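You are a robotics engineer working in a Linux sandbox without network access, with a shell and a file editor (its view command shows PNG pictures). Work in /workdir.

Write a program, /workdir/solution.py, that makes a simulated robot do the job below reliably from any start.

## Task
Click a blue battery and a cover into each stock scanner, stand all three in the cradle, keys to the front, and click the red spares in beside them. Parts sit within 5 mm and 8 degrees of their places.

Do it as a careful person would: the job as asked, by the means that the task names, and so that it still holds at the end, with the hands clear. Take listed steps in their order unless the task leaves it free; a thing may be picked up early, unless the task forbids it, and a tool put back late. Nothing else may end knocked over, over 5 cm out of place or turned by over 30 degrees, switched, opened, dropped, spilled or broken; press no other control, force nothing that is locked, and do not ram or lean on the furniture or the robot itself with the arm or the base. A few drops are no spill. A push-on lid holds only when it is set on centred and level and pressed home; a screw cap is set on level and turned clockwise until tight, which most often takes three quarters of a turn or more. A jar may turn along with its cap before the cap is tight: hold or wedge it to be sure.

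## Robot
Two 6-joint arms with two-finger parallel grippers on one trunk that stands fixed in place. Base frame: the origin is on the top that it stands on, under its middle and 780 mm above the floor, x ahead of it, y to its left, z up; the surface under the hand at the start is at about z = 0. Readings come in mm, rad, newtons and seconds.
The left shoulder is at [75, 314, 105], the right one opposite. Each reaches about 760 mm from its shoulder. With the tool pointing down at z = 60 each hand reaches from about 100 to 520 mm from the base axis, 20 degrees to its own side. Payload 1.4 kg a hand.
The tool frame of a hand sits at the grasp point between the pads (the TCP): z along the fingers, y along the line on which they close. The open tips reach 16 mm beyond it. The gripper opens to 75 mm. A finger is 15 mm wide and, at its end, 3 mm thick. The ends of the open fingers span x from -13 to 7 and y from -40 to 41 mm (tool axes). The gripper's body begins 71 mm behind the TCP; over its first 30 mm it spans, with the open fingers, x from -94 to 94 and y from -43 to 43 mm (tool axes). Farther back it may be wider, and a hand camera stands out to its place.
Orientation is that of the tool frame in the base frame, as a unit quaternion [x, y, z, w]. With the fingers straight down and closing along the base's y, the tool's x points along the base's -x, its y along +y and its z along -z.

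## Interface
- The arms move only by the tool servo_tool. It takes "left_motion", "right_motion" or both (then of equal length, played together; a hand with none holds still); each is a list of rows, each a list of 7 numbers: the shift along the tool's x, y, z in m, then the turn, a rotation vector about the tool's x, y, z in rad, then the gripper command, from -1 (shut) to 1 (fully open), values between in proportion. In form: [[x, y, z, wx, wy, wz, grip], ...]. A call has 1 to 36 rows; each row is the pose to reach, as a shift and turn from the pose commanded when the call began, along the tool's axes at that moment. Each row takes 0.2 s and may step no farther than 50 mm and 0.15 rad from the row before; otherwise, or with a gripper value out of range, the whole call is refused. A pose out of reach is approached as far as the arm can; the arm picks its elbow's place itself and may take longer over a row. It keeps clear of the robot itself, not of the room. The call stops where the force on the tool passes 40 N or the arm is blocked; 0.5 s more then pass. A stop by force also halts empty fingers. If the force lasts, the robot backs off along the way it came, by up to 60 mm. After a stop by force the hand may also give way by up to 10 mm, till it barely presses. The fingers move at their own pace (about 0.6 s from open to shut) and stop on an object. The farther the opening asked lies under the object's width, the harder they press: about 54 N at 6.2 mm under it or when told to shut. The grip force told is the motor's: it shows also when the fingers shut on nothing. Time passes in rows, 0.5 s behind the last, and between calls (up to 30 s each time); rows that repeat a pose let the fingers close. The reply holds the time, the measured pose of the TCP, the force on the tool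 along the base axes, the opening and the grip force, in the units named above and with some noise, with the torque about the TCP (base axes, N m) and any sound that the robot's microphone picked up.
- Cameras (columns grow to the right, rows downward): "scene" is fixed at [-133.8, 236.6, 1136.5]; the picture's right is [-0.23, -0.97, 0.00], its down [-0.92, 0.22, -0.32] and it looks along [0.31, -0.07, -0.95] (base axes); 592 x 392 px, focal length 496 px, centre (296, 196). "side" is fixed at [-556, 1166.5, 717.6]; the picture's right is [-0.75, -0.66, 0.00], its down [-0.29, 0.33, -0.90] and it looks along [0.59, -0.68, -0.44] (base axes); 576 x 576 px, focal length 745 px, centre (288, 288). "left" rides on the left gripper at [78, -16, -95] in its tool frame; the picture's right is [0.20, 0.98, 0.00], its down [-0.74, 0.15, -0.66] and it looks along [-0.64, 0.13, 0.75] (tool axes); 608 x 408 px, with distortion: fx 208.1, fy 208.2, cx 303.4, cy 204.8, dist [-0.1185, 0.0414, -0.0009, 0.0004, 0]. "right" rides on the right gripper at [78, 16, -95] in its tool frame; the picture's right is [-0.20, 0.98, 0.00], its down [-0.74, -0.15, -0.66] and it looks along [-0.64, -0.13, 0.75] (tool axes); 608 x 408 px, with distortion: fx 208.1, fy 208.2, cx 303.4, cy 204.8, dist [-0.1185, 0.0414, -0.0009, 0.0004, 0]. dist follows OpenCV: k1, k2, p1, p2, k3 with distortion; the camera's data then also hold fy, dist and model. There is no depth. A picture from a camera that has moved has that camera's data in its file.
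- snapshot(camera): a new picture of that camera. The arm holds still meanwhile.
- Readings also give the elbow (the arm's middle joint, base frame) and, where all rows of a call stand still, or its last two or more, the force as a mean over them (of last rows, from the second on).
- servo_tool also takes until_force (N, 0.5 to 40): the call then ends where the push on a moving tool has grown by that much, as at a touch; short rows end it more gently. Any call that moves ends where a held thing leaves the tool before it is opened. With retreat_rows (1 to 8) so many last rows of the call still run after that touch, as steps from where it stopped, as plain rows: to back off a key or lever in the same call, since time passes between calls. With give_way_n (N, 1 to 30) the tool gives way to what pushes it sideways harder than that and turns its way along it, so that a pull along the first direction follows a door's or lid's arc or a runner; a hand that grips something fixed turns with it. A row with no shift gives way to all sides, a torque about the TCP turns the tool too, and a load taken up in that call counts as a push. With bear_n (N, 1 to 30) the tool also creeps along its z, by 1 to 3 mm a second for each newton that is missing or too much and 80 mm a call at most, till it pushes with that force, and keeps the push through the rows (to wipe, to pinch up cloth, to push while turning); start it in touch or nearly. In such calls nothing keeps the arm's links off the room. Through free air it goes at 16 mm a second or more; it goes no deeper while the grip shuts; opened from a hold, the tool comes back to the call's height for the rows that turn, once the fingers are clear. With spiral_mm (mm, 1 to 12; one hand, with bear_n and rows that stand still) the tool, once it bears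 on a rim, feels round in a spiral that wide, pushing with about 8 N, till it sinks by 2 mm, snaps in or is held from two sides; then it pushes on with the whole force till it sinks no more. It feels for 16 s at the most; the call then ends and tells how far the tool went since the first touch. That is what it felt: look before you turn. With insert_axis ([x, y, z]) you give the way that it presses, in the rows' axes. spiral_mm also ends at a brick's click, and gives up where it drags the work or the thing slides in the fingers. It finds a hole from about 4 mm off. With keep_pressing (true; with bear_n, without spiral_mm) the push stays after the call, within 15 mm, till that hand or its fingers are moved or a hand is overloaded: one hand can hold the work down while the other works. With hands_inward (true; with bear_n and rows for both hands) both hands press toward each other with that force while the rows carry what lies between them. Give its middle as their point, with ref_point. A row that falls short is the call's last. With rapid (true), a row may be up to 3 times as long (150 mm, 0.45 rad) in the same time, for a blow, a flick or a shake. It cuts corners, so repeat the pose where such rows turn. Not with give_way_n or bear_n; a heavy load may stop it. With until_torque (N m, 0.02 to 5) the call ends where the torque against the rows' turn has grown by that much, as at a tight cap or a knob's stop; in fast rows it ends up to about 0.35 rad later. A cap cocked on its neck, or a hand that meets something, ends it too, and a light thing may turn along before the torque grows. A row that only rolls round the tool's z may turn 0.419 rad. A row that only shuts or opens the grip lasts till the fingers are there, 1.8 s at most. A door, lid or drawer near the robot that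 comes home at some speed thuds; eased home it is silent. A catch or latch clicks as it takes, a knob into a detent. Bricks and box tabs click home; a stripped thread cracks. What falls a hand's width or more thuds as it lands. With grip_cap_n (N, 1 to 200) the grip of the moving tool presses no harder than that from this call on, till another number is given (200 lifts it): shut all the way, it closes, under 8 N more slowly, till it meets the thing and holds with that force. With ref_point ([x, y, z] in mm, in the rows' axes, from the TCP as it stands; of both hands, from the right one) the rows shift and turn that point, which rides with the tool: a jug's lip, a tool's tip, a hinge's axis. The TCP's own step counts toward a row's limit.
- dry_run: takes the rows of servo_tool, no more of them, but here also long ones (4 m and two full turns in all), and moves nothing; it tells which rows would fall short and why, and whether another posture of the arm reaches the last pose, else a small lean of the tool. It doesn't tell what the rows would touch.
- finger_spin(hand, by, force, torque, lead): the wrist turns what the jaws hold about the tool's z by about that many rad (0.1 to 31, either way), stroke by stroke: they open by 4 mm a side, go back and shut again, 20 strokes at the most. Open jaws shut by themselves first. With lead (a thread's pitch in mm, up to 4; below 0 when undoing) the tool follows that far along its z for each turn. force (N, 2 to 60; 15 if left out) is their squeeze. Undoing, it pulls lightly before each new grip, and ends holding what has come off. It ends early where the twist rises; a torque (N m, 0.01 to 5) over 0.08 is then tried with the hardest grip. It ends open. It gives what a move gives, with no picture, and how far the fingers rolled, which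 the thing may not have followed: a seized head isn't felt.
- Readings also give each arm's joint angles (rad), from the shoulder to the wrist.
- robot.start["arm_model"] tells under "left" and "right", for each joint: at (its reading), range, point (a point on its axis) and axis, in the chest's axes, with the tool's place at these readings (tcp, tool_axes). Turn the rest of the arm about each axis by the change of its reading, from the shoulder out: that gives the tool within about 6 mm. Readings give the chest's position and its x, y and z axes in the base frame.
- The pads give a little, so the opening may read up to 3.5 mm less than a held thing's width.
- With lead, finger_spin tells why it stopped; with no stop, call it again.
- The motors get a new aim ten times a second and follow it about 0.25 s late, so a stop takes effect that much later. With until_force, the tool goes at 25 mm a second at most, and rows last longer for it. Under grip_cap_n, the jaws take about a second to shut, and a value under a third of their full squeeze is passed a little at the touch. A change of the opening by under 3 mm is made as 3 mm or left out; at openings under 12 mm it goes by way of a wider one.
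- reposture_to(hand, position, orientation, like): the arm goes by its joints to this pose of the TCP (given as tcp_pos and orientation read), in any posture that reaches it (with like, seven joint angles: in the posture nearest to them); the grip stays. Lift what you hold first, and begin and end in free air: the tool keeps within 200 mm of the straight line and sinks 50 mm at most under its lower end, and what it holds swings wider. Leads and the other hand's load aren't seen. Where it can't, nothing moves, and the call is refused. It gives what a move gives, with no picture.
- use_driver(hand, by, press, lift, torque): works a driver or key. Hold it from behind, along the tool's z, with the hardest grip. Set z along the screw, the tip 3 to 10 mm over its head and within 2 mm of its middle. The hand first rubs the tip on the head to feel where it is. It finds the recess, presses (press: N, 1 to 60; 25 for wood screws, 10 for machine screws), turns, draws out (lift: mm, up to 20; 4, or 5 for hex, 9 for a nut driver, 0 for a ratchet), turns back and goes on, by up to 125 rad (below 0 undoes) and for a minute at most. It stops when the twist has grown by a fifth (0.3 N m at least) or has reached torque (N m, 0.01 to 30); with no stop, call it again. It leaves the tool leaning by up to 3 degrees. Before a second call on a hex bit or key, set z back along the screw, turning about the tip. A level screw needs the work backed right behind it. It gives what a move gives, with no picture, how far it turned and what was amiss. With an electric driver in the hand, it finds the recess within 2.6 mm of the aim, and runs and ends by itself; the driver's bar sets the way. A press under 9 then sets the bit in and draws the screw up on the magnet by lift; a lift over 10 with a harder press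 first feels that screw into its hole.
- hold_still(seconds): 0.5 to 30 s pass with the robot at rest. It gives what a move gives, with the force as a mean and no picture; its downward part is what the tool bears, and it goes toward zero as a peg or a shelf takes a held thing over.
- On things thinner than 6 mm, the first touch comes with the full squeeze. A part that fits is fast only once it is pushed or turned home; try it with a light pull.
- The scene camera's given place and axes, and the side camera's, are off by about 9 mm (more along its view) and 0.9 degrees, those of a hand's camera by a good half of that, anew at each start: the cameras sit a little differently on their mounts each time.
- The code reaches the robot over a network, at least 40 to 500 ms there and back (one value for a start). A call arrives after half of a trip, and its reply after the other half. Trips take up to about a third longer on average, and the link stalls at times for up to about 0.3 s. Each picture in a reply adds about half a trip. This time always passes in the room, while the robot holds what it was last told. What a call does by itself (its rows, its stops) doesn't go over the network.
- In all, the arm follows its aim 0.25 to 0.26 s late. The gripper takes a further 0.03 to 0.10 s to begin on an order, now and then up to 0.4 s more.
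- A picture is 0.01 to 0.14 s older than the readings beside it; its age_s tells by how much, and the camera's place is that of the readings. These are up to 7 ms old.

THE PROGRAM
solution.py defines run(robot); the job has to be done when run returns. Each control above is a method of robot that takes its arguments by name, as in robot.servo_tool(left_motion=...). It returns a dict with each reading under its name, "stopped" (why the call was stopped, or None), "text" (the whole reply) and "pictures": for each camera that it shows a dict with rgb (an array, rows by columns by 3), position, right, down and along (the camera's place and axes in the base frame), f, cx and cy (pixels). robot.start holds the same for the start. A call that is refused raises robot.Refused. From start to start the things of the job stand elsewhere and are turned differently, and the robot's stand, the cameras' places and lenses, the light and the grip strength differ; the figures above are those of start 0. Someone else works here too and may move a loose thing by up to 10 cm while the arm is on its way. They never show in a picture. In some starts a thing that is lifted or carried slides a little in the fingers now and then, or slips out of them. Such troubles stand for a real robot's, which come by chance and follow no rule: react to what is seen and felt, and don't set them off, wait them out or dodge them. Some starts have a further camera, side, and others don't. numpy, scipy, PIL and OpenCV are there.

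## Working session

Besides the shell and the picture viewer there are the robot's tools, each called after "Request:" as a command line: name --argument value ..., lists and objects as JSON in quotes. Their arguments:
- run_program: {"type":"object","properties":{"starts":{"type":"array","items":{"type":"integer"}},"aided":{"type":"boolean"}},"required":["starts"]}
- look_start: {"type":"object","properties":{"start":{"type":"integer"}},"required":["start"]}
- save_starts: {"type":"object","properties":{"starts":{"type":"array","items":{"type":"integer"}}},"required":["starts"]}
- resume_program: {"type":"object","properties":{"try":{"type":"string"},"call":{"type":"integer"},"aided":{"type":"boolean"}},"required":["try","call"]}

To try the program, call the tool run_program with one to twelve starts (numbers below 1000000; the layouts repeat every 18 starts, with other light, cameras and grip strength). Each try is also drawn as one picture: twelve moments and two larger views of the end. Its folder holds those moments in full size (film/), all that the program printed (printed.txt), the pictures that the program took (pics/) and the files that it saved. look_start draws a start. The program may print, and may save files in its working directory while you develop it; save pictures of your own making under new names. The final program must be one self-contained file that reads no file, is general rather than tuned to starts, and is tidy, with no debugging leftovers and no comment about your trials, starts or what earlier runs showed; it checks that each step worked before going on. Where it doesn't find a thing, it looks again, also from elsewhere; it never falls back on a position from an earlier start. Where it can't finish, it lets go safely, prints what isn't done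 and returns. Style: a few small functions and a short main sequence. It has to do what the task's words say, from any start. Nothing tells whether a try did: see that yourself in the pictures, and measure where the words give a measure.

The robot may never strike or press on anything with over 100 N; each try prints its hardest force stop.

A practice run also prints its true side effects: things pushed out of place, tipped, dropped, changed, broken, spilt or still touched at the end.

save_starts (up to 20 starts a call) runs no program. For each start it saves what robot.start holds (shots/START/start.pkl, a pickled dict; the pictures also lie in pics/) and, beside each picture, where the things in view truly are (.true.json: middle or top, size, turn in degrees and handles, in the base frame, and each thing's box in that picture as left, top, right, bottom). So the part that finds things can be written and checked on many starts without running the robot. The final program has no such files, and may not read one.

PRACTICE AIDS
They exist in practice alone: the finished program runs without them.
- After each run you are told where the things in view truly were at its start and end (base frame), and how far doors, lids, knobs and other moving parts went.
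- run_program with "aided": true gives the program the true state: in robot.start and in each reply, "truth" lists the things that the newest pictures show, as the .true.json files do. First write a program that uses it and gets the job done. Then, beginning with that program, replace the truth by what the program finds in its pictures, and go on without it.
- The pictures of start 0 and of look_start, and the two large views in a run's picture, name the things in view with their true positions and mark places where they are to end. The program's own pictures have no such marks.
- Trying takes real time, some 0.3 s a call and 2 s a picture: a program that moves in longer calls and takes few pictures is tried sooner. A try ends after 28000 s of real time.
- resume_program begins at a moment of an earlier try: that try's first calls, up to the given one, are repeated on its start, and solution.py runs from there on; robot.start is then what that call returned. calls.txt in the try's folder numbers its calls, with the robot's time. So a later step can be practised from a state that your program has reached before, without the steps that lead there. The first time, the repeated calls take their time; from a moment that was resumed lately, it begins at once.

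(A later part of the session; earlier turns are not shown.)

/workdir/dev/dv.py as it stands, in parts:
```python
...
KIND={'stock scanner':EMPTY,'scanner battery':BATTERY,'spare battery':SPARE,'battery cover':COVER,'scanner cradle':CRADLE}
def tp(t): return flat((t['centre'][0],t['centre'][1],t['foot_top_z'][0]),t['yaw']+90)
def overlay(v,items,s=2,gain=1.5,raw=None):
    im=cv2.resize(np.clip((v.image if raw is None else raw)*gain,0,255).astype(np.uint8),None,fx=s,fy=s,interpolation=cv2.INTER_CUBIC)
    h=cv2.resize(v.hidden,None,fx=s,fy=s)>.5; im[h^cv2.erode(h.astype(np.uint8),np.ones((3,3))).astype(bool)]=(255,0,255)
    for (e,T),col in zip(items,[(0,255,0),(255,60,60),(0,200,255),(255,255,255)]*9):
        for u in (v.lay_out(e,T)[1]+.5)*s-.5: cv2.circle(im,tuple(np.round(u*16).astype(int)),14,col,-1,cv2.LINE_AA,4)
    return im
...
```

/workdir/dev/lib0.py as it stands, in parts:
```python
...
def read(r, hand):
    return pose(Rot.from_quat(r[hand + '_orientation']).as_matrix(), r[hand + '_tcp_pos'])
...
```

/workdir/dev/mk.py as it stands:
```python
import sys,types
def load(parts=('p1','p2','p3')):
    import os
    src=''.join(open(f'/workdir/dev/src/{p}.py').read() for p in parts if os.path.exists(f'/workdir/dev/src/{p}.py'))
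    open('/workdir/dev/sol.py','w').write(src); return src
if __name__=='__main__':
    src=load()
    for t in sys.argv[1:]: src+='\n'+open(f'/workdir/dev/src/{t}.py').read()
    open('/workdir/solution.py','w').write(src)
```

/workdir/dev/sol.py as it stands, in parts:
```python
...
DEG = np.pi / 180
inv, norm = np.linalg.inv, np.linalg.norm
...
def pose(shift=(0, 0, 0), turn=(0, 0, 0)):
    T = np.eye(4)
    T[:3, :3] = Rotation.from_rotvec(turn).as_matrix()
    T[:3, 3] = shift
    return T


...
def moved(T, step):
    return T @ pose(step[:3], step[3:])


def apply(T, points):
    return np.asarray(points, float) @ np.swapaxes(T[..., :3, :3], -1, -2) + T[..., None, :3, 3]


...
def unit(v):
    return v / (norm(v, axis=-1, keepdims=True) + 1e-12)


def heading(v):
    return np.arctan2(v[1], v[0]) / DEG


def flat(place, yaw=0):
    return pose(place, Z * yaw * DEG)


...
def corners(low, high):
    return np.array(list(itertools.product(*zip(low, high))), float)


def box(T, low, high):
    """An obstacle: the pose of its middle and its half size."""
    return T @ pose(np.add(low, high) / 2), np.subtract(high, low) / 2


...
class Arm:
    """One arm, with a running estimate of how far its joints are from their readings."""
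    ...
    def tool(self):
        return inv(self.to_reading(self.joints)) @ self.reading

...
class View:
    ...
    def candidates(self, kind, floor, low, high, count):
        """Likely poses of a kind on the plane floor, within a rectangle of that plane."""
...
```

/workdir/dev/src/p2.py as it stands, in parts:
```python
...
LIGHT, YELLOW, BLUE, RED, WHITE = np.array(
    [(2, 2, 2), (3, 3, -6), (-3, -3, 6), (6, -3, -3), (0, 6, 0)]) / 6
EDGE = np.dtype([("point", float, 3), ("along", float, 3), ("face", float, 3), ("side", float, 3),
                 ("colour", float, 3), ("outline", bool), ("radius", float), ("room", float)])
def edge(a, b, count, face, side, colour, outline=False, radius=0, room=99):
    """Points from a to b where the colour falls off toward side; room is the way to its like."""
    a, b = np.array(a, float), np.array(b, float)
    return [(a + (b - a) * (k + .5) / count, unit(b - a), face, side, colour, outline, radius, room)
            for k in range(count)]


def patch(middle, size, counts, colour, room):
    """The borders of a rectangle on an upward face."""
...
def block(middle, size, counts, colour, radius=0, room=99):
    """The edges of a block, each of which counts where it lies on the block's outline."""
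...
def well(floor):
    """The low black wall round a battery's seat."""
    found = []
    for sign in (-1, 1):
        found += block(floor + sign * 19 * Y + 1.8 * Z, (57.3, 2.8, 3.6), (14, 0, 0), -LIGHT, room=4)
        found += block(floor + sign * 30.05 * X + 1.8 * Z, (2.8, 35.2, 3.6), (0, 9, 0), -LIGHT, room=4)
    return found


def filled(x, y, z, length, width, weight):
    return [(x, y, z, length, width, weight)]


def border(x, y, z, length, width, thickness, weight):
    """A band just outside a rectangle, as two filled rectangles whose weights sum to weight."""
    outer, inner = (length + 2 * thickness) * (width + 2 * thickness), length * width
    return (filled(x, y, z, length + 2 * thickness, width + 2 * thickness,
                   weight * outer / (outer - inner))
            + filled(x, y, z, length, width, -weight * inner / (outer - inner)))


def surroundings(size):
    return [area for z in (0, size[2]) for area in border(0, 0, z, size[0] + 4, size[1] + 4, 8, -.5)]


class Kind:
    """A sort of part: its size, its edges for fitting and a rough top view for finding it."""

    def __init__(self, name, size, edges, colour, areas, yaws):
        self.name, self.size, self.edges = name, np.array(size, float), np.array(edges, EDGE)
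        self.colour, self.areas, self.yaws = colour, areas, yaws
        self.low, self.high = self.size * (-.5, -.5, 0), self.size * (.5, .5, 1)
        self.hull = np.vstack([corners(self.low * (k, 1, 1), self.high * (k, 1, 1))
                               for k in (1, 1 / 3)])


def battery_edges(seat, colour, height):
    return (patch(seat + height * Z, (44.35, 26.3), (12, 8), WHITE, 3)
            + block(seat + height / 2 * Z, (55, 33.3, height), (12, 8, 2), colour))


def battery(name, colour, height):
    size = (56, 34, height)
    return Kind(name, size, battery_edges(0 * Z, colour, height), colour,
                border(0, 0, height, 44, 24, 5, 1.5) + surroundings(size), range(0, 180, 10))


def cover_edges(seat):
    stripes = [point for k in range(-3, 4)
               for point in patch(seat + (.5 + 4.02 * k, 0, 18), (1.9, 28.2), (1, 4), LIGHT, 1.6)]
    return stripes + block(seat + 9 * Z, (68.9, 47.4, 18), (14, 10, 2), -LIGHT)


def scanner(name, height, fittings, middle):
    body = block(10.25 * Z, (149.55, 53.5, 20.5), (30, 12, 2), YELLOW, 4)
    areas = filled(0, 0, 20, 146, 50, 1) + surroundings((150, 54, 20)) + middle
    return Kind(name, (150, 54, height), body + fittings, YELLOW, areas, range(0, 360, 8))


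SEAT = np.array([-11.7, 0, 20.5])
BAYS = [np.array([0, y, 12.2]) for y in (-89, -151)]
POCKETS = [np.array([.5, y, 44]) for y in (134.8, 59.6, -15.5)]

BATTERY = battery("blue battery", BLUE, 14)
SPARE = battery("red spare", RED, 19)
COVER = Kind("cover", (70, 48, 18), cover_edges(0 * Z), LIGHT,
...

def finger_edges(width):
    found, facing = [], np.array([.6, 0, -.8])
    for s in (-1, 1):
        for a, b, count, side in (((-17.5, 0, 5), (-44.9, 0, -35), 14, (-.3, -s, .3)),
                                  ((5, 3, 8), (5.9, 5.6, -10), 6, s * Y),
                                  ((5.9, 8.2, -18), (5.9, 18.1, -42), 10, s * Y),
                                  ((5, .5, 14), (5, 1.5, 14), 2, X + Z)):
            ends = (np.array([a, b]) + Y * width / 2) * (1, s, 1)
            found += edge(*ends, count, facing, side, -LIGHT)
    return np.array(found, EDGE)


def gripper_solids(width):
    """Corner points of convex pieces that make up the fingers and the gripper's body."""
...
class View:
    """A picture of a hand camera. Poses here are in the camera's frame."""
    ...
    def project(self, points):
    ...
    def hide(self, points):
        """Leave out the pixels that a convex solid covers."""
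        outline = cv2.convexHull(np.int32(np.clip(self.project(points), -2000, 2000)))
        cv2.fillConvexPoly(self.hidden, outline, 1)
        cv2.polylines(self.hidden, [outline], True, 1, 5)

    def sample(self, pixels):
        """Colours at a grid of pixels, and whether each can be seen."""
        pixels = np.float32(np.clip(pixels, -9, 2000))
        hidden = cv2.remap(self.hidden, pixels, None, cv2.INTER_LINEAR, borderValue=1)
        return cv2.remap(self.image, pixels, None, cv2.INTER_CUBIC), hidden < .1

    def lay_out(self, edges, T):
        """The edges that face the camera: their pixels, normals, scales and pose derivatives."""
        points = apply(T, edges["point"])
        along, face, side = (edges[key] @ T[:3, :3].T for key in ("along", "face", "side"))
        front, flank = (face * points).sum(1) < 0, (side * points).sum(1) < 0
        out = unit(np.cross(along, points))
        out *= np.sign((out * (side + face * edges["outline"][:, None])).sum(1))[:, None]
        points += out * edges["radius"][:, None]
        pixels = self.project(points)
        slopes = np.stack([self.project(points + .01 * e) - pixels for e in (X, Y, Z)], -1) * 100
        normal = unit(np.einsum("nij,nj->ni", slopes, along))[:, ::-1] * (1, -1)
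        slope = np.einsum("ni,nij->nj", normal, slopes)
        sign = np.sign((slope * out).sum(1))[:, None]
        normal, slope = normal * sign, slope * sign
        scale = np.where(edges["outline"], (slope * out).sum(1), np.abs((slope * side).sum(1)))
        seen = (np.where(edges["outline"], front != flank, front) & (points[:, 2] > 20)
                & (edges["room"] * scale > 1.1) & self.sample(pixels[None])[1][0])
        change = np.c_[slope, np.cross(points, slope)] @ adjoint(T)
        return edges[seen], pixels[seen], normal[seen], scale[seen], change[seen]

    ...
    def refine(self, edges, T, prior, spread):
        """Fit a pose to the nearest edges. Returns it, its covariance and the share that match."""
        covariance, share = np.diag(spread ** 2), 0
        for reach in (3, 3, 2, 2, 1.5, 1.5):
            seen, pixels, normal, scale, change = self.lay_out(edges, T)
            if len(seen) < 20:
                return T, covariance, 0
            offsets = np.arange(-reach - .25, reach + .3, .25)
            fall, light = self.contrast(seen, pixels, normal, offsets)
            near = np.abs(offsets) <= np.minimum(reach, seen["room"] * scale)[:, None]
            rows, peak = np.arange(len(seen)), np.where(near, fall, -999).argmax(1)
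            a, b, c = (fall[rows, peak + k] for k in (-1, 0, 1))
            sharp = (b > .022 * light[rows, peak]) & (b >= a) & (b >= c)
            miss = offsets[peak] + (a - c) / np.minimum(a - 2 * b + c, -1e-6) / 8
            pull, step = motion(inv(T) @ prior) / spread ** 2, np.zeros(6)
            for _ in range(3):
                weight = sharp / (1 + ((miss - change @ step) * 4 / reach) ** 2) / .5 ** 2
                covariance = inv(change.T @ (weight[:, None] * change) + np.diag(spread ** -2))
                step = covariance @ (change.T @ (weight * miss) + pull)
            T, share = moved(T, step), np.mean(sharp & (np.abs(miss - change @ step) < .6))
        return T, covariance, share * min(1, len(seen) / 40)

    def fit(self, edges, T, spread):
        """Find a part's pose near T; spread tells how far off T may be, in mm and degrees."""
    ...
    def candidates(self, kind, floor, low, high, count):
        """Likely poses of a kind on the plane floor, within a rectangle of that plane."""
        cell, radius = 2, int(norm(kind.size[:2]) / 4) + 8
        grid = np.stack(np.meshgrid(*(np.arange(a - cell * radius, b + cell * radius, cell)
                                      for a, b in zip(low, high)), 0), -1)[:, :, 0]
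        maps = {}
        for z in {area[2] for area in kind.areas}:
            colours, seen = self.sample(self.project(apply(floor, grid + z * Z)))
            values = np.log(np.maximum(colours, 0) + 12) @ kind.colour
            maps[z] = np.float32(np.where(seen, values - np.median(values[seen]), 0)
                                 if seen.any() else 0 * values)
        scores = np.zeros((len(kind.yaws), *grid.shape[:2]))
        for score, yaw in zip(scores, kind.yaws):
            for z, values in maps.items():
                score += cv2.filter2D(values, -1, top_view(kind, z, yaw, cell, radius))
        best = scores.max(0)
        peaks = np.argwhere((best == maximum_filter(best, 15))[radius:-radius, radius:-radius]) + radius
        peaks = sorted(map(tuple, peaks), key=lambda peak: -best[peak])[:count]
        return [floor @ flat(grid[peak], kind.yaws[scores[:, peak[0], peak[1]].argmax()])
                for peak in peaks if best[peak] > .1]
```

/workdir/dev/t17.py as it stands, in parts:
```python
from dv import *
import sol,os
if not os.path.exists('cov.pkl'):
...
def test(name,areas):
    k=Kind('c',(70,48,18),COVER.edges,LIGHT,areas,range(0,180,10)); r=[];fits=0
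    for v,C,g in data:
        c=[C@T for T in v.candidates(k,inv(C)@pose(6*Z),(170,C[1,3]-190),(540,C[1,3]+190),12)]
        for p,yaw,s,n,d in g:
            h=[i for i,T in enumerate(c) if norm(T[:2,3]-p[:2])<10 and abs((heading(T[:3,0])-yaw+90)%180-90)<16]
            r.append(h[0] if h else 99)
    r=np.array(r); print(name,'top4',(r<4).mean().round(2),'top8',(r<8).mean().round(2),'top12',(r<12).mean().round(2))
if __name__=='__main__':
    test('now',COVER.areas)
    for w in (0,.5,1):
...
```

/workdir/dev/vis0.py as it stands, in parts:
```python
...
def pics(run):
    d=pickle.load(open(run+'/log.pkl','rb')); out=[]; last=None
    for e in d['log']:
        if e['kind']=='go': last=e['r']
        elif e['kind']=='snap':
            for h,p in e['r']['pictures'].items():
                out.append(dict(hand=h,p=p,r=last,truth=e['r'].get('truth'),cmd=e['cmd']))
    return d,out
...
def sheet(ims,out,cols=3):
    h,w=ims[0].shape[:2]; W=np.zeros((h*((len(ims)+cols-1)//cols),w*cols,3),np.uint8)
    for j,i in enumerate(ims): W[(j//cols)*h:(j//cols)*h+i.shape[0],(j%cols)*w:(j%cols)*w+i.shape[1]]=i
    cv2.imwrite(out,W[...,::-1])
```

View /workdir/pics/a.png

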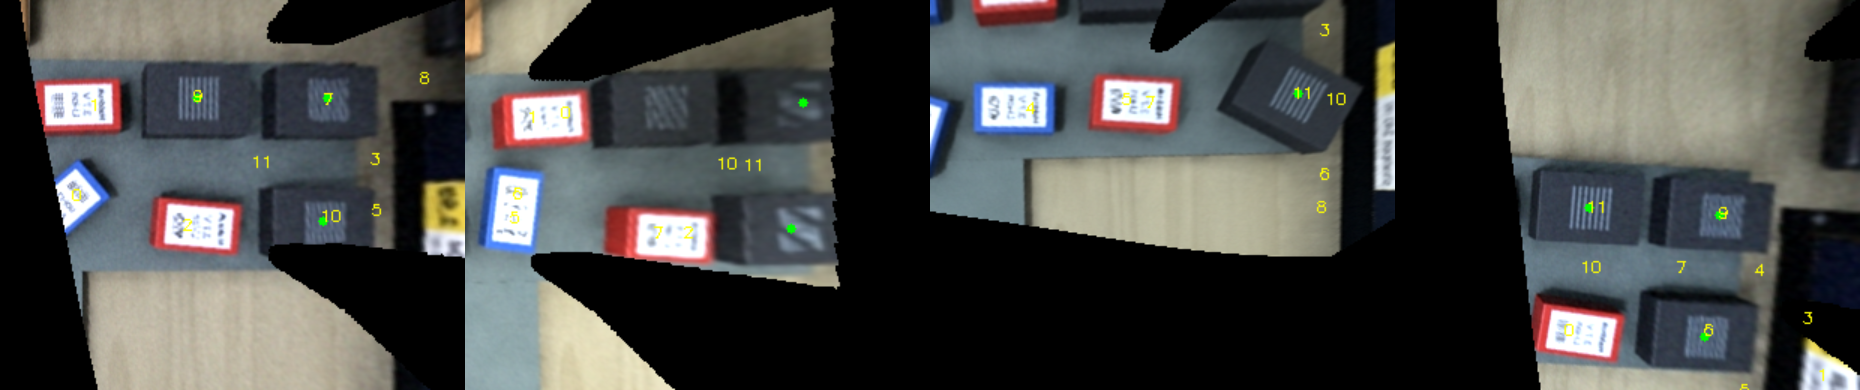

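```bash
cd /workdir/dev; python3 - <<'E'
s=open('src/p2.py').read()
a=s.index('class Kind:'); b=s.index('def finger_edges')
s=s[:a]+'''class Kind:
    """A sort of part: its size, its edges for fitting, and cues in a top view for finding it.

    A cue is a list of weighted rectangles; where the part lies, all its cues sum to above zero.
    """

    def __init__(self, name, size, edges, colour, cues, yaws, lean=0):
        self.name, self.size, self.edges = name, np.array(size, float), np.array(edges, EDGE)
        self.colour, self.cues, self.yaws = colour, cues, yaws
        low, high = self.size * (-.5, -.5, 0), self.size * (.5, .5, 1)
        self.hull = np.vstack([corners(low * (k, 1, 1), high * (k, 1, 1)) for k in (1, 1 / 3)])
        self.solid = box(pose(turn=Y * lean * DEG) @ pose(X * high[0] * (lean > 0)), low, high)


def battery_edges(seat, colour, height):
    return (patch(seat + height * Z, (44.35, 26.3), (12, 8), WHITE, 3)
            + block(seat + height / 2 * Z, (55, 33.3, height), (12, 8, 2), colour))


def battery(name, colour, height):
    size = (56, 34, height)
    return Kind(name, size, battery_edges(0 * Z, colour, height), colour,
                [border(0, 0, height, 44, 24, 5, 1.5) + surroundings(size)], range(0, 180, 10))


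def cover_edges(seat):
    stripes = [point for k in range(-3, 4)
               for point in patch(seat + (.5 + 4.02 * k, 0, 18), (1.9, 28.2), (1, 4), LIGHT, 1.6)]
    return stripes + block(seat + 9 * Z, (68.9, 47.4, 18), (14, 10, 2), -LIGHT)


def cover():
    margins = [(0, 19, 18, 56, 7), (0, -19, 18, 56, 7), (25, 0, 18, 14, 40), (-25, 0, 18, 14, 40)]
    cues = [filled(0, 0, 18, 26, 26, 3) + filled(*margin, -3) for margin in margins]
    cues.append([area for margin in margins for area in filled(*margin, -.25)]
                + border(0, 0, 9, 76, 54, 8, 1))
    return Kind("cover", (70, 48, 18), cover_edges(0 * Z), LIGHT, cues, range(0, 180, 10))


def scanner(name, height, fittings, middle):
    body = block(10.25 * Z, (149.55, 53.5, 20.5), (30, 12, 2), YELLOW, 4)
    areas = filled(0, 0, 20, 146, 50, 1) + surroundings((150, 54, 20)) + middle
    return Kind(name, (150, 54, height), body + fittings, YELLOW, [areas], range(0, 360, 8))


def cradle():
    edges = [point for bay in BAYS for point in well(bay)]
    bays, pockets = [], []
    for x, y, z in BAYS:
        bays += (border(x, y, z + 2, 56, 34, 4, -1) + border(x, y, z + 2, 66, 44, 6, .5)
                 + filled(x, y, z + 2, 48, 26, .5))
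    for rim in POCKETS:
        edges += patch(rim, (33.9, 68), (7, 12), LIGHT, 3) + patch(rim, (27.2, 61.3), (7, 12), -LIGHT, 3)
        pockets += border(*rim, 27, 61, 4, .7) + filled(*rim, 22, 56, -.7)
    return Kind("cradle", (100, 364, 44), edges, LIGHT, [bays + pockets], range(-21, 22, 3))


def card():
    """The instruction card, which leans back; its origin is the middle of its front foot."""
    up, facing = pose(turn=30 * DEG * Y)[:3, [2, 0]].T * [[1], [-1]]
    edges = edge(-205 * Y, 205 * Y, 30, facing, -up, Z)
    cues = [filled(12, 0, 20, 20, 400, 1) + filled(-12, 0, 0, 16, 400, -1)]
    for s in (-1, 1):
        edges += edge(s * 210 * Y + 3 * up, s * 210 * Y + 120 * up, 20, facing, s * Y, Z)
        cues.append(filled(12, s * 200, 20, 20, 16, 1) + filled(12, s * 222, 20, 20, 16, -1))
    return Kind("card", (200, 420, 305), edges, Z, [sum(cues, [])], range(-20, 21, 4), lean=30)


SEAT = np.array([-11.7, 0, 20.5])
BAYS = [np.array([0, y, 12.2]) for y in (-89, -151)]
POCKETS = [np.array([.5, y, 44]) for y in (134.8, 59.6, -15.5)]
BATTERY, SPARE = battery("blue battery", BLUE, 14), battery("red spare", RED, 19)
COVER, CRADLE, CARD = cover(), cradle(), card()
EMPTY = scanner("scanner", 24, well(SEAT), border(SEAT[0], 0, 23, 56, 34, 4, -.3))
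LOADED = scanner("scanner with battery", 35, battery_edges(SEAT + 3.6 * Z, BLUE, 10.4),
                 filled(SEAT[0], 0, 34, 56, 34, -.7))
CLOSED = scanner("scanner with cover", 39, cover_edges(SEAT), filled(SEAT[0], 0, 38, 66, 44, -.9))


def kernel(areas, yaw, span):
    """Weighted rectangles, turned by yaw, on a square grid."""
    cell, total = span[1] - span[0], 0
    local = np.stack(np.meshgrid(span, span), -1) @ flat(0 * Z, yaw)[:2, :2]
    for x, y, _, length, width, weight in areas:
        inside = np.clip(((length / 2, width / 2) - np.abs(local - (x, y))) / cell + .5, 0, 1)
        total += weight * inside.prod(-1) * cell ** 2 / (length * width)
    return np.float32(total)


'''+s[b:]
a=s.index('        cell, radius = 2,')
s=s[:a]+'''        cell = 2 if kind.size.max() < 100 else 3
        radius = int((norm(kind.size[:2]) / 2 + 16) / cell)
        span = np.arange(-radius, radius + 1) * cell
        grid = np.stack(np.meshgrid(*(np.arange(a + span[0], b - span[0], cell)
                                      for a, b in zip(low, high)), 0), -1)[:, :, 0]
        maps = {}
        for z in {area[2] for cue in kind.cues for area in cue}:
            colours, seen = self.sample(self.project(apply(floor, grid + z * Z)))
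            if not seen.any():
                return []
            values = np.log(np.maximum(colours, 0) + 12) @ kind.colour
            maps[z] = np.float32(seen * (values - np.median(values[seen])))

        def response(cue, yaw):
            return sum(cv2.filter2D(maps[z], -1, kernel([a for a in cue if a[2] == z], yaw, span))
                       for z in {area[2] for area in cue})

        scores = np.array([np.min([response(cue, yaw) for cue in kind.cues], 0) for yaw in kind.yaws])
        best, inner = scores.max(0), slice(radius, -radius)
        peaks = np.argwhere(((best == maximum_filter(best, 15)) & (best > .08))[inner, inner]) + radius
        return [floor @ flat(grid[i, j], kind.yaws[scores[:, i, j].argmax()])
                for i, j in sorted(peaks, key=lambda peak: -best[tuple(peak)])[:count]]
'''
open('src/p2.py','w').write(s)
s=open('t17.py').read()
s=s.replace("    test('now',COVER.areas)","    test('now',COVER.cues); sys.exit()").replace("import sol,os","import sol,os,sys")
open('t17.py','w').write(s)
E
time python3 t17.py
```

```text
101
now top4 0.35 top8 0.4 top12 0.45
real	0m15.547s
user	0m15.502s
sys	0m0.240s
```

```bash
cd /workdir/dev; cat > t18.py <<'E'
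from t17 import *
ims=[]
for v,C,g in data:
    c=[C@T for T in v.candidates(COVER,inv(C)@pose(6*Z),(170,C[1,3]-190),(540,C[1,3]+190),12)]
    o=[]
    for p,yaw,s,n,d in g:
        dd=[(round(norm(T[:2,3]-p[:2])),round((heading(T[:3,0])-yaw+90)%180-90),i) for i,T in enumerate(c)]
        o.append(f"d{d:.0f} n{n} {min(dd) if dd else None}")
    print(len(c),' | '.join(o))
E
python3 t18.py | head -36
```

```text
101
12 d235 n122 (3, 0, 1) | d270 n50 (4, 40, 8) | d276 n66 (12, 0, 0)
9 d199 n122 (6, 0, 1) | d217 n106 (6, -20, 2) | d228 n113 (2, 0, 0)
12 d232 n114 (9, -1, 0) | d282 n47 (46, 89, 8) | d289 n59 (9, -1, 1)
12 d277 n63 (9, -2, 0) | d333 n41 (3, 0, 1) | d351 n38 (57, -81, 5)
12 d195 n110 (8, -31, 1) | d218 n66 (12, 0, 0)
9 d164 n122 (1, 0, 1) | d195 n108 (6, -51, 3)
12 d280 n122 (9, -11, 0) | d315 n35 (40, -90, 2) | d337 n66 (11, -1, 3)
10 d186 n122 (6, 1, 1) | d213 n104 (1, -48, 6) | d219 n104 (8, 2, 2)
12 d233 n110 (9, 1, 0) | d282 n55 (10, 12, 2) | d287 n64 (10, 2, 1)
12 d339 n42 (4, 1, 2) | d348 n38 (75, -80, 3)
12 d233 n106 (10, 1, 0) | d285 n59 (9, 12, 2) | d289 n62 (9, 1, 1)
12 d222 n122 (13, 12, 6) | d283 n39 (41, -9, 10) | d269 n109 (13, 1, 4)
12 d260 n105 (5, -78, 0) | d265 n122 (11, 1, 5)
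12 d210 n120 (4, 11, 9) | d256 n122 (40, 1, 8) | d240 n97 (50, -19, 3)
12 d267 n66 (12, 0, 0) | d345 n52 (11, 2, 5)
12 d182 n122 (5, 1, 0) | d215 n100 (13, -28, 9) | d214 n110 (5, 1, 1)
12 d227 n110 (8, 1, 0) | d285 n64 (11, 0, 1)
12 d267 n66 (9, 1, 0) | d345 n52 (10, 0, 5)
12 d228 n110 (10, 1, 0) | d284 n65 (10, 1, 1)
12 d216 n122 (3, -89, 4) | d265 n116 (14, -19, 8)
12 d255 n103 (5, -69, 0) | d269 n122 (9, -7, 3)
12 d199 n115 (4, 11, 4) | d256 n122 (54, -88, 0) | d231 n85 (33, -89, 9)
12 d261 n66 (11, 2, 0) | d340 n52 (11, 2, 7)
12 d198 n122 (5, -4, 2) | d215 n89 (3, -63, 6) | d227 n111 (4, -4, 0)
12 d236 n122 (8, -4, 0) | d293 n59 (11, -4, 1)
12 d279 n63 (11, -5, 0)
12 d237 n122 (10, -14, 0) | d285 n36 (44, -82, 2) | d293 n58 (10, -4, 1)
12 d235 n122 (12, 6, 1)
12 d259 n100 (7, -74, 1) | d259 n122 (0, -4, 4) | d292 n60 (52, -84, 6)
12 d217 n122 (3, -84, 2) | d270 n122 (6, -64, 5)
12 d274 n66 (10, -3, 0) | d349 n52 (11, -3, 5)
12 d195 n122 (5, 2, 1) | d218 n89 (3, -57, 8) | d226 n111 (4, 2, 0)
12 d237 n121 (8, 2, 0) | d287 n48 (6, 12, 4) | d292 n60 (11, 2, 1)
12 d278 n66 (11, 1, 0)
12 d236 n116 (8, 2, 0) | d289 n48 (5, 11, 9) | d292 n60 (11, 2, 1)
```

```bash
cd /workdir/dev; cat > t18.py <<'E'
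from t17 import *
def test(name,cues):
    k=Kind('c',(70,48,18),COVER.edges,LIGHT,cues,range(0,180,10)); r=[]
    for v,C,g in data:
        c=[C@T for T in v.candidates(k,inv(C)@pose(6*Z),(170,C[1,3]-190),(540,C[1,3]+190),12)]
        for p,yaw,s,n,d in g:
            if d>290 or n<55: continue
            o=C[:3,3]; p=o+(p-o)*(24-o[2])/(p[2]-o[2])
            h=[i for i,T in enumerate(c) if norm(T[:2,3]-p[:2])<8 and abs((heading(T[:3,0])-yaw+90)%180-90)<16]
            r.append(h[0] if h else 99)
    r=np.array(r); print(name,len(r),'top4',(r<4).mean().round(2),'top8',(r<8).mean().round(2),'top12',(r<12).mean().round(2))
m=[(0, 19, 18, 56, 7), (0, -19, 18, 56, 7), (25, 0, 18, 14, 40), (-25, 0, 18, 14, 40)]
def body(w): return [a for x in m for a in filled(*x,-.25*w)]+[a[:5]+(-a[5]*w,) for a in surroundings((70,48,18))]
def sides(w): return [filled(0,s*19,18,64,7,-w)+filled(0,s*31,0,64,8,w/2)+filled(0,s*31,18,64,8,w/2) for s in(-1,1)]
inner=lambda w:[filled(0,0,18,26,26,w)+filled(*x,-w) for x in m]
test('now',COVER.cues)
test('a',inner(3)+[body(1)])
test('b',inner(3)+sides(1))
test('c',[c+body(1) for c in inner(1.5)]+[body(2)])
test('d',[c+sum(sides(.5),[]) for c in inner(1.5)]+sides(2))
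test('e',inner(5)+sides(1))
E
python3 t18.py
```

```text
101
now 77 top4 0.57 top8 0.64 top12 0.69
a 77 top4 0.44 top8 0.57 top12 0.62
b 77 top4 0.65 top8 0.74 top12 0.74
c 77 top4 0.53 top8 0.64 top12 0.69
d 77 top4 0.73 top8 0.83 top12 0.84
e 77 top4 0.61 top8 0.71 top12 0.71
```

```bash
cd /workdir/dev; cat > t19.py <<'E'
from t17 import *
m=[(0, 19, 18, 56, 7), (0, -19, 18, 56, 7), (25, 0, 18, 14, 40), (-25, 0, 18, 14, 40)]
def sides(w): return [filled(0,s*19,18,64,7,-w)+filled(0,s*31,0,64,8,w/2)+filled(0,s*31,18,64,8,w/2) for s in(-1,1)]
inner=lambda w:[filled(0,0,18,26,26,w)+filled(*x,-w) for x in m]
ims=[]
k=Kind('c',(70,48,18),COVER.edges,LIGHT,[c+sum(sides(.5),[]) for c in inner(1.5)]+sides(2),range(0,180,10))
for v,C,g in data:
    c=[C@T for T in v.candidates(k,inv(C)@pose(6*Z),(170,C[1,3]-190),(540,C[1,3]+190),8)]
    for p,yaw,s,n,d in g:
        if d>290 or n<55: continue
        o=C[:3,3]; p=o+(p-o)*(24-o[2])/(p[2]-o[2])
        h=[i for i,T in enumerate(c) if norm(T[:2,3]-p[:2])<8 and abs((heading(T[:3,0])-yaw+90)%180-90)<16]
        if not h:
            print(round(d),n,min((round(norm(T[:2,3]-p[:2])),round((heading(T[:3,0])-yaw+90)%180-90),i) for i,T in enumerate(c)),end='; ')
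            gx,gy=np.meshgrid(np.arange(-70,70,1.)+p[0],np.arange(-70,70,1.)+p[1])
            col,seen=v.sample(v.project(apply(inv(C),np.stack([gx,gy,24+0*gx],-1))))
            ims.append(cv2.resize(np.uint8(np.clip(col*(110/np.median(col[seen])),0,255)*seen[...,None]),None,fx=1.4,fy=1.4))
sheet(ims,'../pics/a.png',7)
E
rm ../pics/a.png; python3 t19.py
```

```text
101
217 106 (6, -20, 4); 280 122 (12, 9, 0); 210 120 (12, 11, 1); 240 97 (52, -9, 0); 215 100 (16, -28, 3); 214 110 (9, 1, 1); 216 122 (9, 1, 1); 269 122 (48, -17, 7); 256 122 (15, -28, 7); 231 85 (57, 11, 1); 215 89 (45, -3, 2); 259 100 (12, 6, 6); 218 89 (43, -7, 4); 
```

View /workdir/pics/a.png

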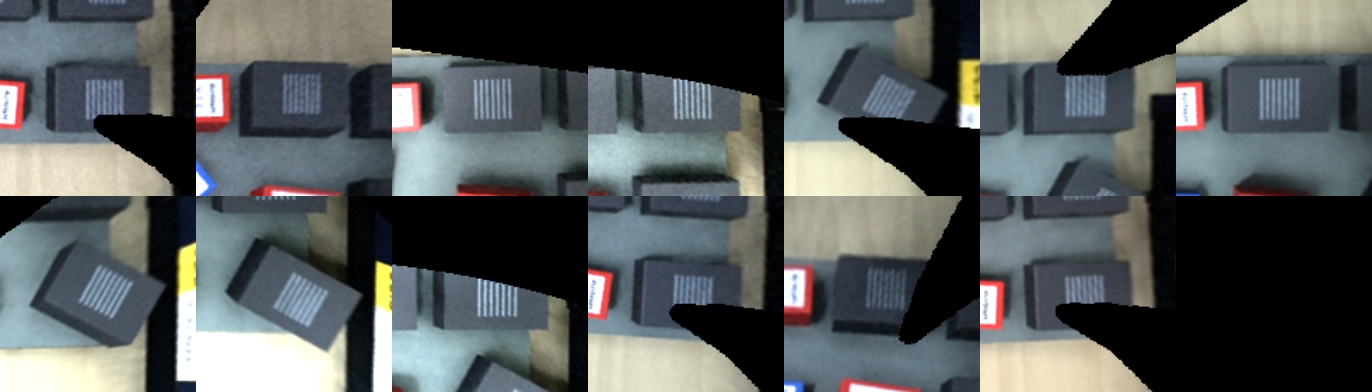

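```bash
cd /workdir/dev; python3 - <<'E'
s=open('src/p2.py').read()
a=s.index('def filled('); b=s.index('def finger_edges')
s=s[:a]+'''def battery_edges(seat, colour, height):
    return (patch(seat + height * Z, (44.35, 26.3), (12, 8), WHITE, 3)
            + block(seat + height / 2 * Z, (55, 33.3, height), (12, 8, 2), colour))


def cover_edges(seat):
    stripes = [point for k in range(-3, 4)
               for point in patch(seat + (.5 + 4.02 * k, 0, 18), (1.9, 28.2), (1, 4), LIGHT, 1.6)]
    return stripes + block(seat + 9 * Z, (68.9, 47.4, 18), (14, 10, 2), -LIGHT)


def cradle_edges():
    rims = [patch(rim, (33.9, 68), (7, 12), LIGHT, 3) + patch(rim, (27.2, 61.3), (7, 12), -LIGHT, 3)
            for rim in POCKETS]
    return sum(rims + [well(bay) for bay in BAYS], [])


def card_edges():
    """The instruction card leans back; its origin is the middle of its front foot."""
    back, _, up = pose(turn=CARD_LEAN * Y)[:3, :3].T
    sides = [edge(s * 210 * Y + 3 * up, s * 210 * Y + 90 * up, 15, -back, s * Y, Z) for s in (-1, 1)]
    return sum(sides, edge(-205 * Y, 205 * Y, 30, -back, -up, Z))


class Kind:
    """A sort of part: its size, its edges and the turns in which it is looked for."""

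    def __init__(self, name, size, edges, yaws, frame=np.eye(4)):
        self.name, self.size, self.yaws = name, np.array(size, float), yaws
        self.edges = np.array(edges, EDGE)
        low, high = self.size * (-.5, -.5, 0), self.size * (.5, .5, 1)
        self.hull = np.vstack([corners(low * (k, 1, 1), high * (k, 1, 1)) for k in (1, 1 / 3)])
        self.solid = box(frame, low, high)


SEAT = np.array([-11.7, 0, 20.5])
BAYS = [np.array([0, y, 12.2]) for y in (-89, -151)]
POCKETS = [np.array([.5, y, 44]) for y in (134.8, 59.6, -15.5)]
CARD_LEAN = 30 * DEG
BODY = block(10.25 * Z, (149.55, 53.5, 20.5), (30, 12, 2), YELLOW, 4)

BATTERY = Kind("blue battery", (56, 34, 14), battery_edges(0 * Z, BLUE, 14), range(0, 180, 10))
SPARE = Kind("red spare", (56, 34, 19), battery_edges(0 * Z, RED, 19), range(0, 180, 10))
COVER = Kind("cover", (70, 48, 18), cover_edges(0 * Z), range(0, 180, 10))
EMPTY = Kind("scanner", (150, 54, 24), BODY + well(SEAT), range(0, 360, 5))
LOADED = Kind("scanner with battery", (150, 54, 35),
              BODY + battery_edges(SEAT + 3.6 * Z, BLUE, 10.4), range(0, 360, 5))
CLOSED = Kind("scanner with cover", (150, 54, 39), BODY + cover_edges(SEAT), range(0, 360, 5))
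CRADLE = Kind("cradle", (100, 364, 44), cradle_edges(), range(-20, 21, 2))
CARD = Kind("card", (160, 420, 305), card_edges(), range(-20, 21, 2),
            pose(turn=CARD_LEAN * Y) @ pose(80 * X))


'''+s[b:]
a=s.index('        cell = 2 if kind')
s=s[:a]+'''        cell, edges = 2, kind.edges[(kind.edges["room"] > 2) & (kind.edges["along"][:, 2] < .99)]
        outward = unit((edges["side"] + edges["face"] * edges["outline"][:, None])[:, :2])
        places = edges["point"][:, :2] + outward * edges["radius"][:, None]
        rim = int(norm(places, axis=1).max() / cell) + 2
        grid = np.stack(np.meshgrid(*(np.arange(a - rim * cell, b + rim * cell, cell)
                                      for a, b in zip(low, high)), 0), -1)[:, :, 0]
        rows, columns = np.subtract(grid.shape[:2], 2 * rim)

        @functools.cache
        def slopes(height, colour):
            colours, seen = self.sample(self.project(apply(floor, grid + height * Z)))
            colours = cv2.GaussianBlur(colours, (5, 5), .8)
            fall = -np.stack(np.gradient(colours @ np.float32(colour))[::-1], -1)
            strength = np.tanh(norm(fall, axis=-1) / (colours.mean(2) + 15) / .05)
            return unit(fall), strength, cv2.erode(np.uint8(seen), np.ones((5, 5))) > 0

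        groups = {}
        for one, normal, place in zip(edges, outward, places):
            level = None if one["outline"] else round(one["point"][2] / 12)
            heights, spots = groups.setdefault((level, tuple(one["colour"]), *normal), (set(), set()))
            heights.add(round(one["point"][2] + one["radius"] * (one["face"] + one["side"])[2] / 2)
                        if level is None else 12 * level - 2)
            spots.add(tuple(place))
        scores = np.zeros((len(kind.yaws), rows, columns), np.float32)
        for score, yaw in zip(scores, kind.yaws):
            turn = np.float32(flat(0 * Z, yaw)[:2, :2])
            for (_, colour, *normal), (heights, spots) in groups.items():
                match = np.max([np.where(seen, strength * np.maximum(way @ (turn @ np.float32(normal)), 0) ** 4, .3)
                                for way, strength, seen in (slopes(z, colour) for z in heights)], 0)
                match = cv2.blur(cv2.dilate(match, np.ones((3, 3))), (3, 3))
                for j, i in np.int32(np.rint(np.array(list(spots)) @ turn.T / cell)) + rim:
                    score += match[i:i + rows, j:j + columns]
        best = scores.max(0) / sum(len(spots) for _, spots in groups.values())
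        peaks = np.argwhere((best == maximum_filter(best, 15)) & (best > .45))
        self.dbg = sorted((best[tuple(p)] for p in peaks), reverse=True)
        return [floor @ flat(grid[i + rim, j + rim], kind.yaws[scores[:, i, j].argmax()])
                for i, j in sorted(peaks, key=lambda peak: -best[tuple(peak)])[:count]]
'''
open('src/p2.py','w').write(s)
E
cat > t20.py <<'E'
from dv import *
KIND['leaflet']=CARD
def tp2(t): return tp(t)@pose((-93.5,0,0)) if t['name']=='leaflet' else tp(t)
import collections; res=collections.defaultdict(list); tm=collections.defaultdict(list); fp=collections.defaultdict(list)
def views():
    for run in ['003_start0','004_start1','004_start2','004_start5']:
        d,P=vis0.pics('../runs/'+run)
        for h in('left','right'):
            a=Arm(types.SimpleNamespace(start=d['start']),h)
            es=[e for e in P if e['hand']==h and e['r'][h+'_width']>74]
            v=View(dict(es[0]['p'],rgb=np.mean([e['p']['rgb'] for e in es],0)))
            a.mount=inv(v.fit(finger_edges(75),inv(a.mount),(4,4,4,.3,.3,.3))[0])
            for e in es[:6]:
                a.reply=e['r']; v=View(e['p'])
                for s in gripper_solids(75): v.hide(apply(inv(a.mount),s))
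                yield v,a.tool@a.mount,e['truth'],h,run
for v,C,tr,h,run in views():
    for k in ((EMPTY,CRADLE,CARD) if h=='left' else (BATTERY,SPARE,COVER)):
        if k is CARD and run!='004_start1' and run!='003_start0': continue
        t0=time.time(); c=v.candidates(k,inv(C)@pose(6*Z),(160,C[1,3]-190),(540,C[1,3]+190),6); tm[k.name].append(time.time()-t0)
        F=[v.fit(k.edges,T,(5,5,5,2,2,5)) for T in c]; hit=set()
        for t in tr:
            if KIND.get(t['name']) is not k: continue
            T=tp2(t); M=inv(C)@T
            ok=[i for i,(m,_,s) in enumerate(F) if s>.7 and norm((C@m-T)[:2,3])<30 and abs((heading((inv(T)@C@m)[:3,0])+90)%(360 if k is EMPTY else 180)-90)<8]
            hit|=set(ok)
            vis=v.sample(v.project(apply(M,k.hull if k is not CARD else [200*Y,-200*Y]))[None])[1].mean()
            if vis>.7 and norm(M[:3,3])<380 and abs(T[1,3]-C[1,3])<180: res[k.name].append((ok[0],round(float(v.dbg[ok[0]]),2)) if ok else (9,0))
        fp[k.name]+=[round(float(s),2) for i,(m,_,s) in enumerate(F) if i not in hit and s>.6]
for k in res: r=np.array(res[k]); print(k,len(r),'found',(r[:,0]<9).mean().round(2),'ranks',np.bincount(r[:,0].astype(int)),'min score',r[r[:,0]<9,1].min() if (r[:,0]<9).any() else None,'t',np.mean(tm[k]).round(1),'false',fp[k])
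E
time python3 t20.py
```

```text
scanner 27 found 1.0 ranks [13 10  2  1  1] min score 0.76 t 0.8 false [0.8, 0.71, 0.82, 0.66, 0.76, 0.76, 0.76, 0.8, 0.76, 0.78, 0.73, 0.81, 0.61, 0.81, 0.69, 0.78, 0.71, 0.69, 0.79, 0.8, 0.76, 0.76, 0.69, 0.64]
card 6 found 1.0 ranks [5 1] min score 0.62 t 0.7 false [0.61, 0.7, 0.65, 0.73, 0.72, 0.65, 0.68, 0.62, 0.67, 0.71, 0.61, 0.63]
cradle 5 found 0.6 ranks [3 0 0 0 0 0 0 0 0 2] min score 0.8 t 0.5 false []
red spare 32 found 1.0 ranks [23  9] min score 0.86 t 0.1 false [0.64, 0.61]
cover 51 found 0.69 ranks [ 9  6  6  7  4  3  0  0  0 16] min score 0.71 t 0.1 false [0.61, 0.62, 0.69, 0.68, 0.67, 0.69, 0.66, 0.69, 0.64, 0.61, 0.64, 0.67, 0.65, 0.63, 0.61, 0.62, 0.71, 0.68, 0.68]
blue battery 37 found 1.0 ranks [18 11  6  1  1] min score 0.81 t 0.1 false [0.68, 0.63]
real	1m15.788s
user	1m49.764s
sys	0m0.475s
```

```bash
cd /workdir/dev; python3 - <<'E'
s=open('src/p2.py').read()
a=s.index('def cover_edges'); b=s.index('def cradle_edges')
s=s[:a]+'''def cover_edges(seat):
    top = seat + (.5, 0, 18)
    stripes = [patch(top + 4.02 * k * X, (1.9, 28.2), (0, 3), LIGHT, 1.6) for k in range(-3, 4)]
    ends = [patch(top + 4.02 * k * X, (1.9, 28.2), (1, 0), LIGHT, 4) for k in range(-3, 4)]
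    return (sum(stripes + ends, patch(top, (26, 28.2), (0, 7), LIGHT, 2.5))
            + block(seat + 9 * Z, (68.9, 47.4, 18), (14, 10, 2), -LIGHT))


'''+s[b:]
s=s.replace('''            T, share = moved(T, step), np.mean(sharp & (np.abs(miss - change @ step) < .6))
        return T, covariance, share * min(1, len(seen) / 40)''','''            T = moved(T, step)
        match, crosswise = sharp & (np.abs(miss - change @ step) < .6), np.abs(seen["along"][:, 1]) > .9
        return T, covariance, min(match[which].sum() / max(which.sum(), least)
                                  for which, least in ((crosswise, 4), (~crosswise, 20)))''')
s=s.replace("covariance, share = np.diag(spread ** 2), 0","covariance = np.diag(spread ** 2)")
open('src/p2.py','w').write(s)
s=open('t20.py').read()
s=s.replace("res[k.name].append((ok[0],round(float(v.dbg[ok[0]]),2)) if ok else (9,0))","res[k.name].append((ok[0],round(float(v.dbg[ok[0]]),2),F[ok[0]][2]) if ok else (9,0,v.fit(k.edges,M,(9,9,5,2,2,4))[2]))")
s=s.replace("'false',fp[k])","'false',fp[k],'shares',np.sort(r[r[:,0]<9,2])[:5],'missed',r[r[:,0]==9,2])").replace("s>.7 and","s>.65 and")
open('t20.py','w').write(s)
E
time python3 t20.py
```

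```text
scanner 27 found 0.78 ranks [9 9 1 1 1 0 0 0 0 6] min score 0.76 t 0.7 false [0.66, 0.63, 0.62, 0.75, 0.73, 0.61, 0.67, 0.62, 0.67, 0.64, 0.62, 0.63, 0.61, 0.68, 0.63] shares [0.7  0.71 0.72 0.73 0.73] missed [0.42 0.59 0.64 0.62 0.55 0.54]
card 6 found 0.83 ranks [4 1 0 0 0 0 0 0 0 1] min score 0.64 t 0.5 false [] shares [0.75 0.9  1.   1.   1.  ] missed [0.55]
cradle 5 found 0.6 ranks [3 0 0 0 0 0 0 0 0 2] min score 0.8 t 0.4 false [] shares [0.85 0.89 0.96] missed [0.23 0.25]
red spare 36 found 1.0 ranks [23  9  4] min score 0.71 t 0.1 false [] shares [0.79 0.79 0.8  0.81 0.85] missed []
cover 54 found 0.74 ranks [19 13  6  1  0  1  0  0  0 14] min score 0.72 t 0.1 false [0.65, 0.62, 0.65, 0.62, 0.61] shares [0.67 0.67 0.68 0.68 0.69] missed [0.5  0.74 0.75 0.6  0.59 0.59 0.66 0.62 0.65 0.5  0.65 0.7  0.5  0.54]
blue battery 37 found 1.0 ranks [18 11  6  1  1] min score 0.81 t 0.1 false [] shares [0.73 0.73 0.75 0.75 0.75] missed []
real	1m3.891s
user	1m36.830s
sys	0m0.272s
```

```bash
cd /workdir/dev; sed -i 's/(edges\["room"\] \* scale > 1.1)/(edges["room"] * scale > 1.4)/; s/(np.abs(miss - change @ step) < .6)/(np.abs(miss - change @ step) < .8)/; s/-LIGHT, room=4)/-LIGHT, room=3)/g' src/p2.py; python3 - <<'E'
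s=open('t20.py').read()
s=s.replace("        fp[k.name]+=","""            if vis>.7 and norm(M[:3,3])<380 and abs(T[1,3]-C[1,3])<180 and not ok:
                m,_,sh=v.fit(k.edges,M,(9,9,5,2,2,4)); im=overlay(v,[(k.edges,m)],2,1.5); u=np.int32(np.clip(v.project(M[:3,3])*2,(150,110),(1066,706))); im=im[u[1]-110:u[1]+110,u[0]-150:u[0]+150].copy() if k.size[1]<100 else cv2.resize(im,(300,220),interpolation=cv2.INTER_AREA); cv2.putText(im,'%.2f'%sh,(3,20),0,.7,(255,0,0),2); ims.append(im)
        fp[k.name]+=""").replace("def views():","ims=[]\ndef views():")+"sheet(ims[:24],'../pics/a.png',6)\n"
open('t20.py','w').write(s)
E
rm ../pics/a.png; python3 t20.py
```

```text
scanner 27 found 0.93 ranks [12  9  2  1  1  0  0  0  0  2] min score 0.76 t 0.7 false [0.66, 0.63, 0.62, 0.75, 0.73, 0.63, 0.69, 0.62, 0.67, 0.62, 0.63, 0.62, 0.63, 0.68, 0.62] shares [0.66 0.67 0.73 0.73 0.74] missed [0.63 0.61]
card 6 found 0.83 ranks [4 1 0 0 0 0 0 0 0 1] min score 0.64 t 0.5 false [] shares [0.8 0.9 1.  1.  1. ] missed [0.55]
cradle 5 found 0.6 ranks [3 0 0 0 0 0 0 0 0 2] min score 0.8 t 0.4 false [] shares [0.92 0.96 0.98] missed [0.23 0.26]
red spare 36 found 1.0 ranks [23  9  4] min score 0.71 t 0.1 false [] shares [0.79 0.81 0.83 0.85 0.87] missed []
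cover 55 found 0.78 ranks [18 16  5  3  0  1  0  0  0 12] min score 0.65 t 0.1 false [0.65, 0.65, 0.61, 0.63, 0.63, 0.61] shares [0.67 0.7  0.7  0.7  0.7 ] missed [0.59 0.79 0.65 0.65 0.61 0.53 0.59 0.5  0.53 0.67 0.52 0.54]
blue battery 37 found 1.0 ranks [18 11  6  1  1] min score 0.81 t 0.1 false [0.63] shares [0.73 0.75 0.75 0.75 0.75] missed []
```

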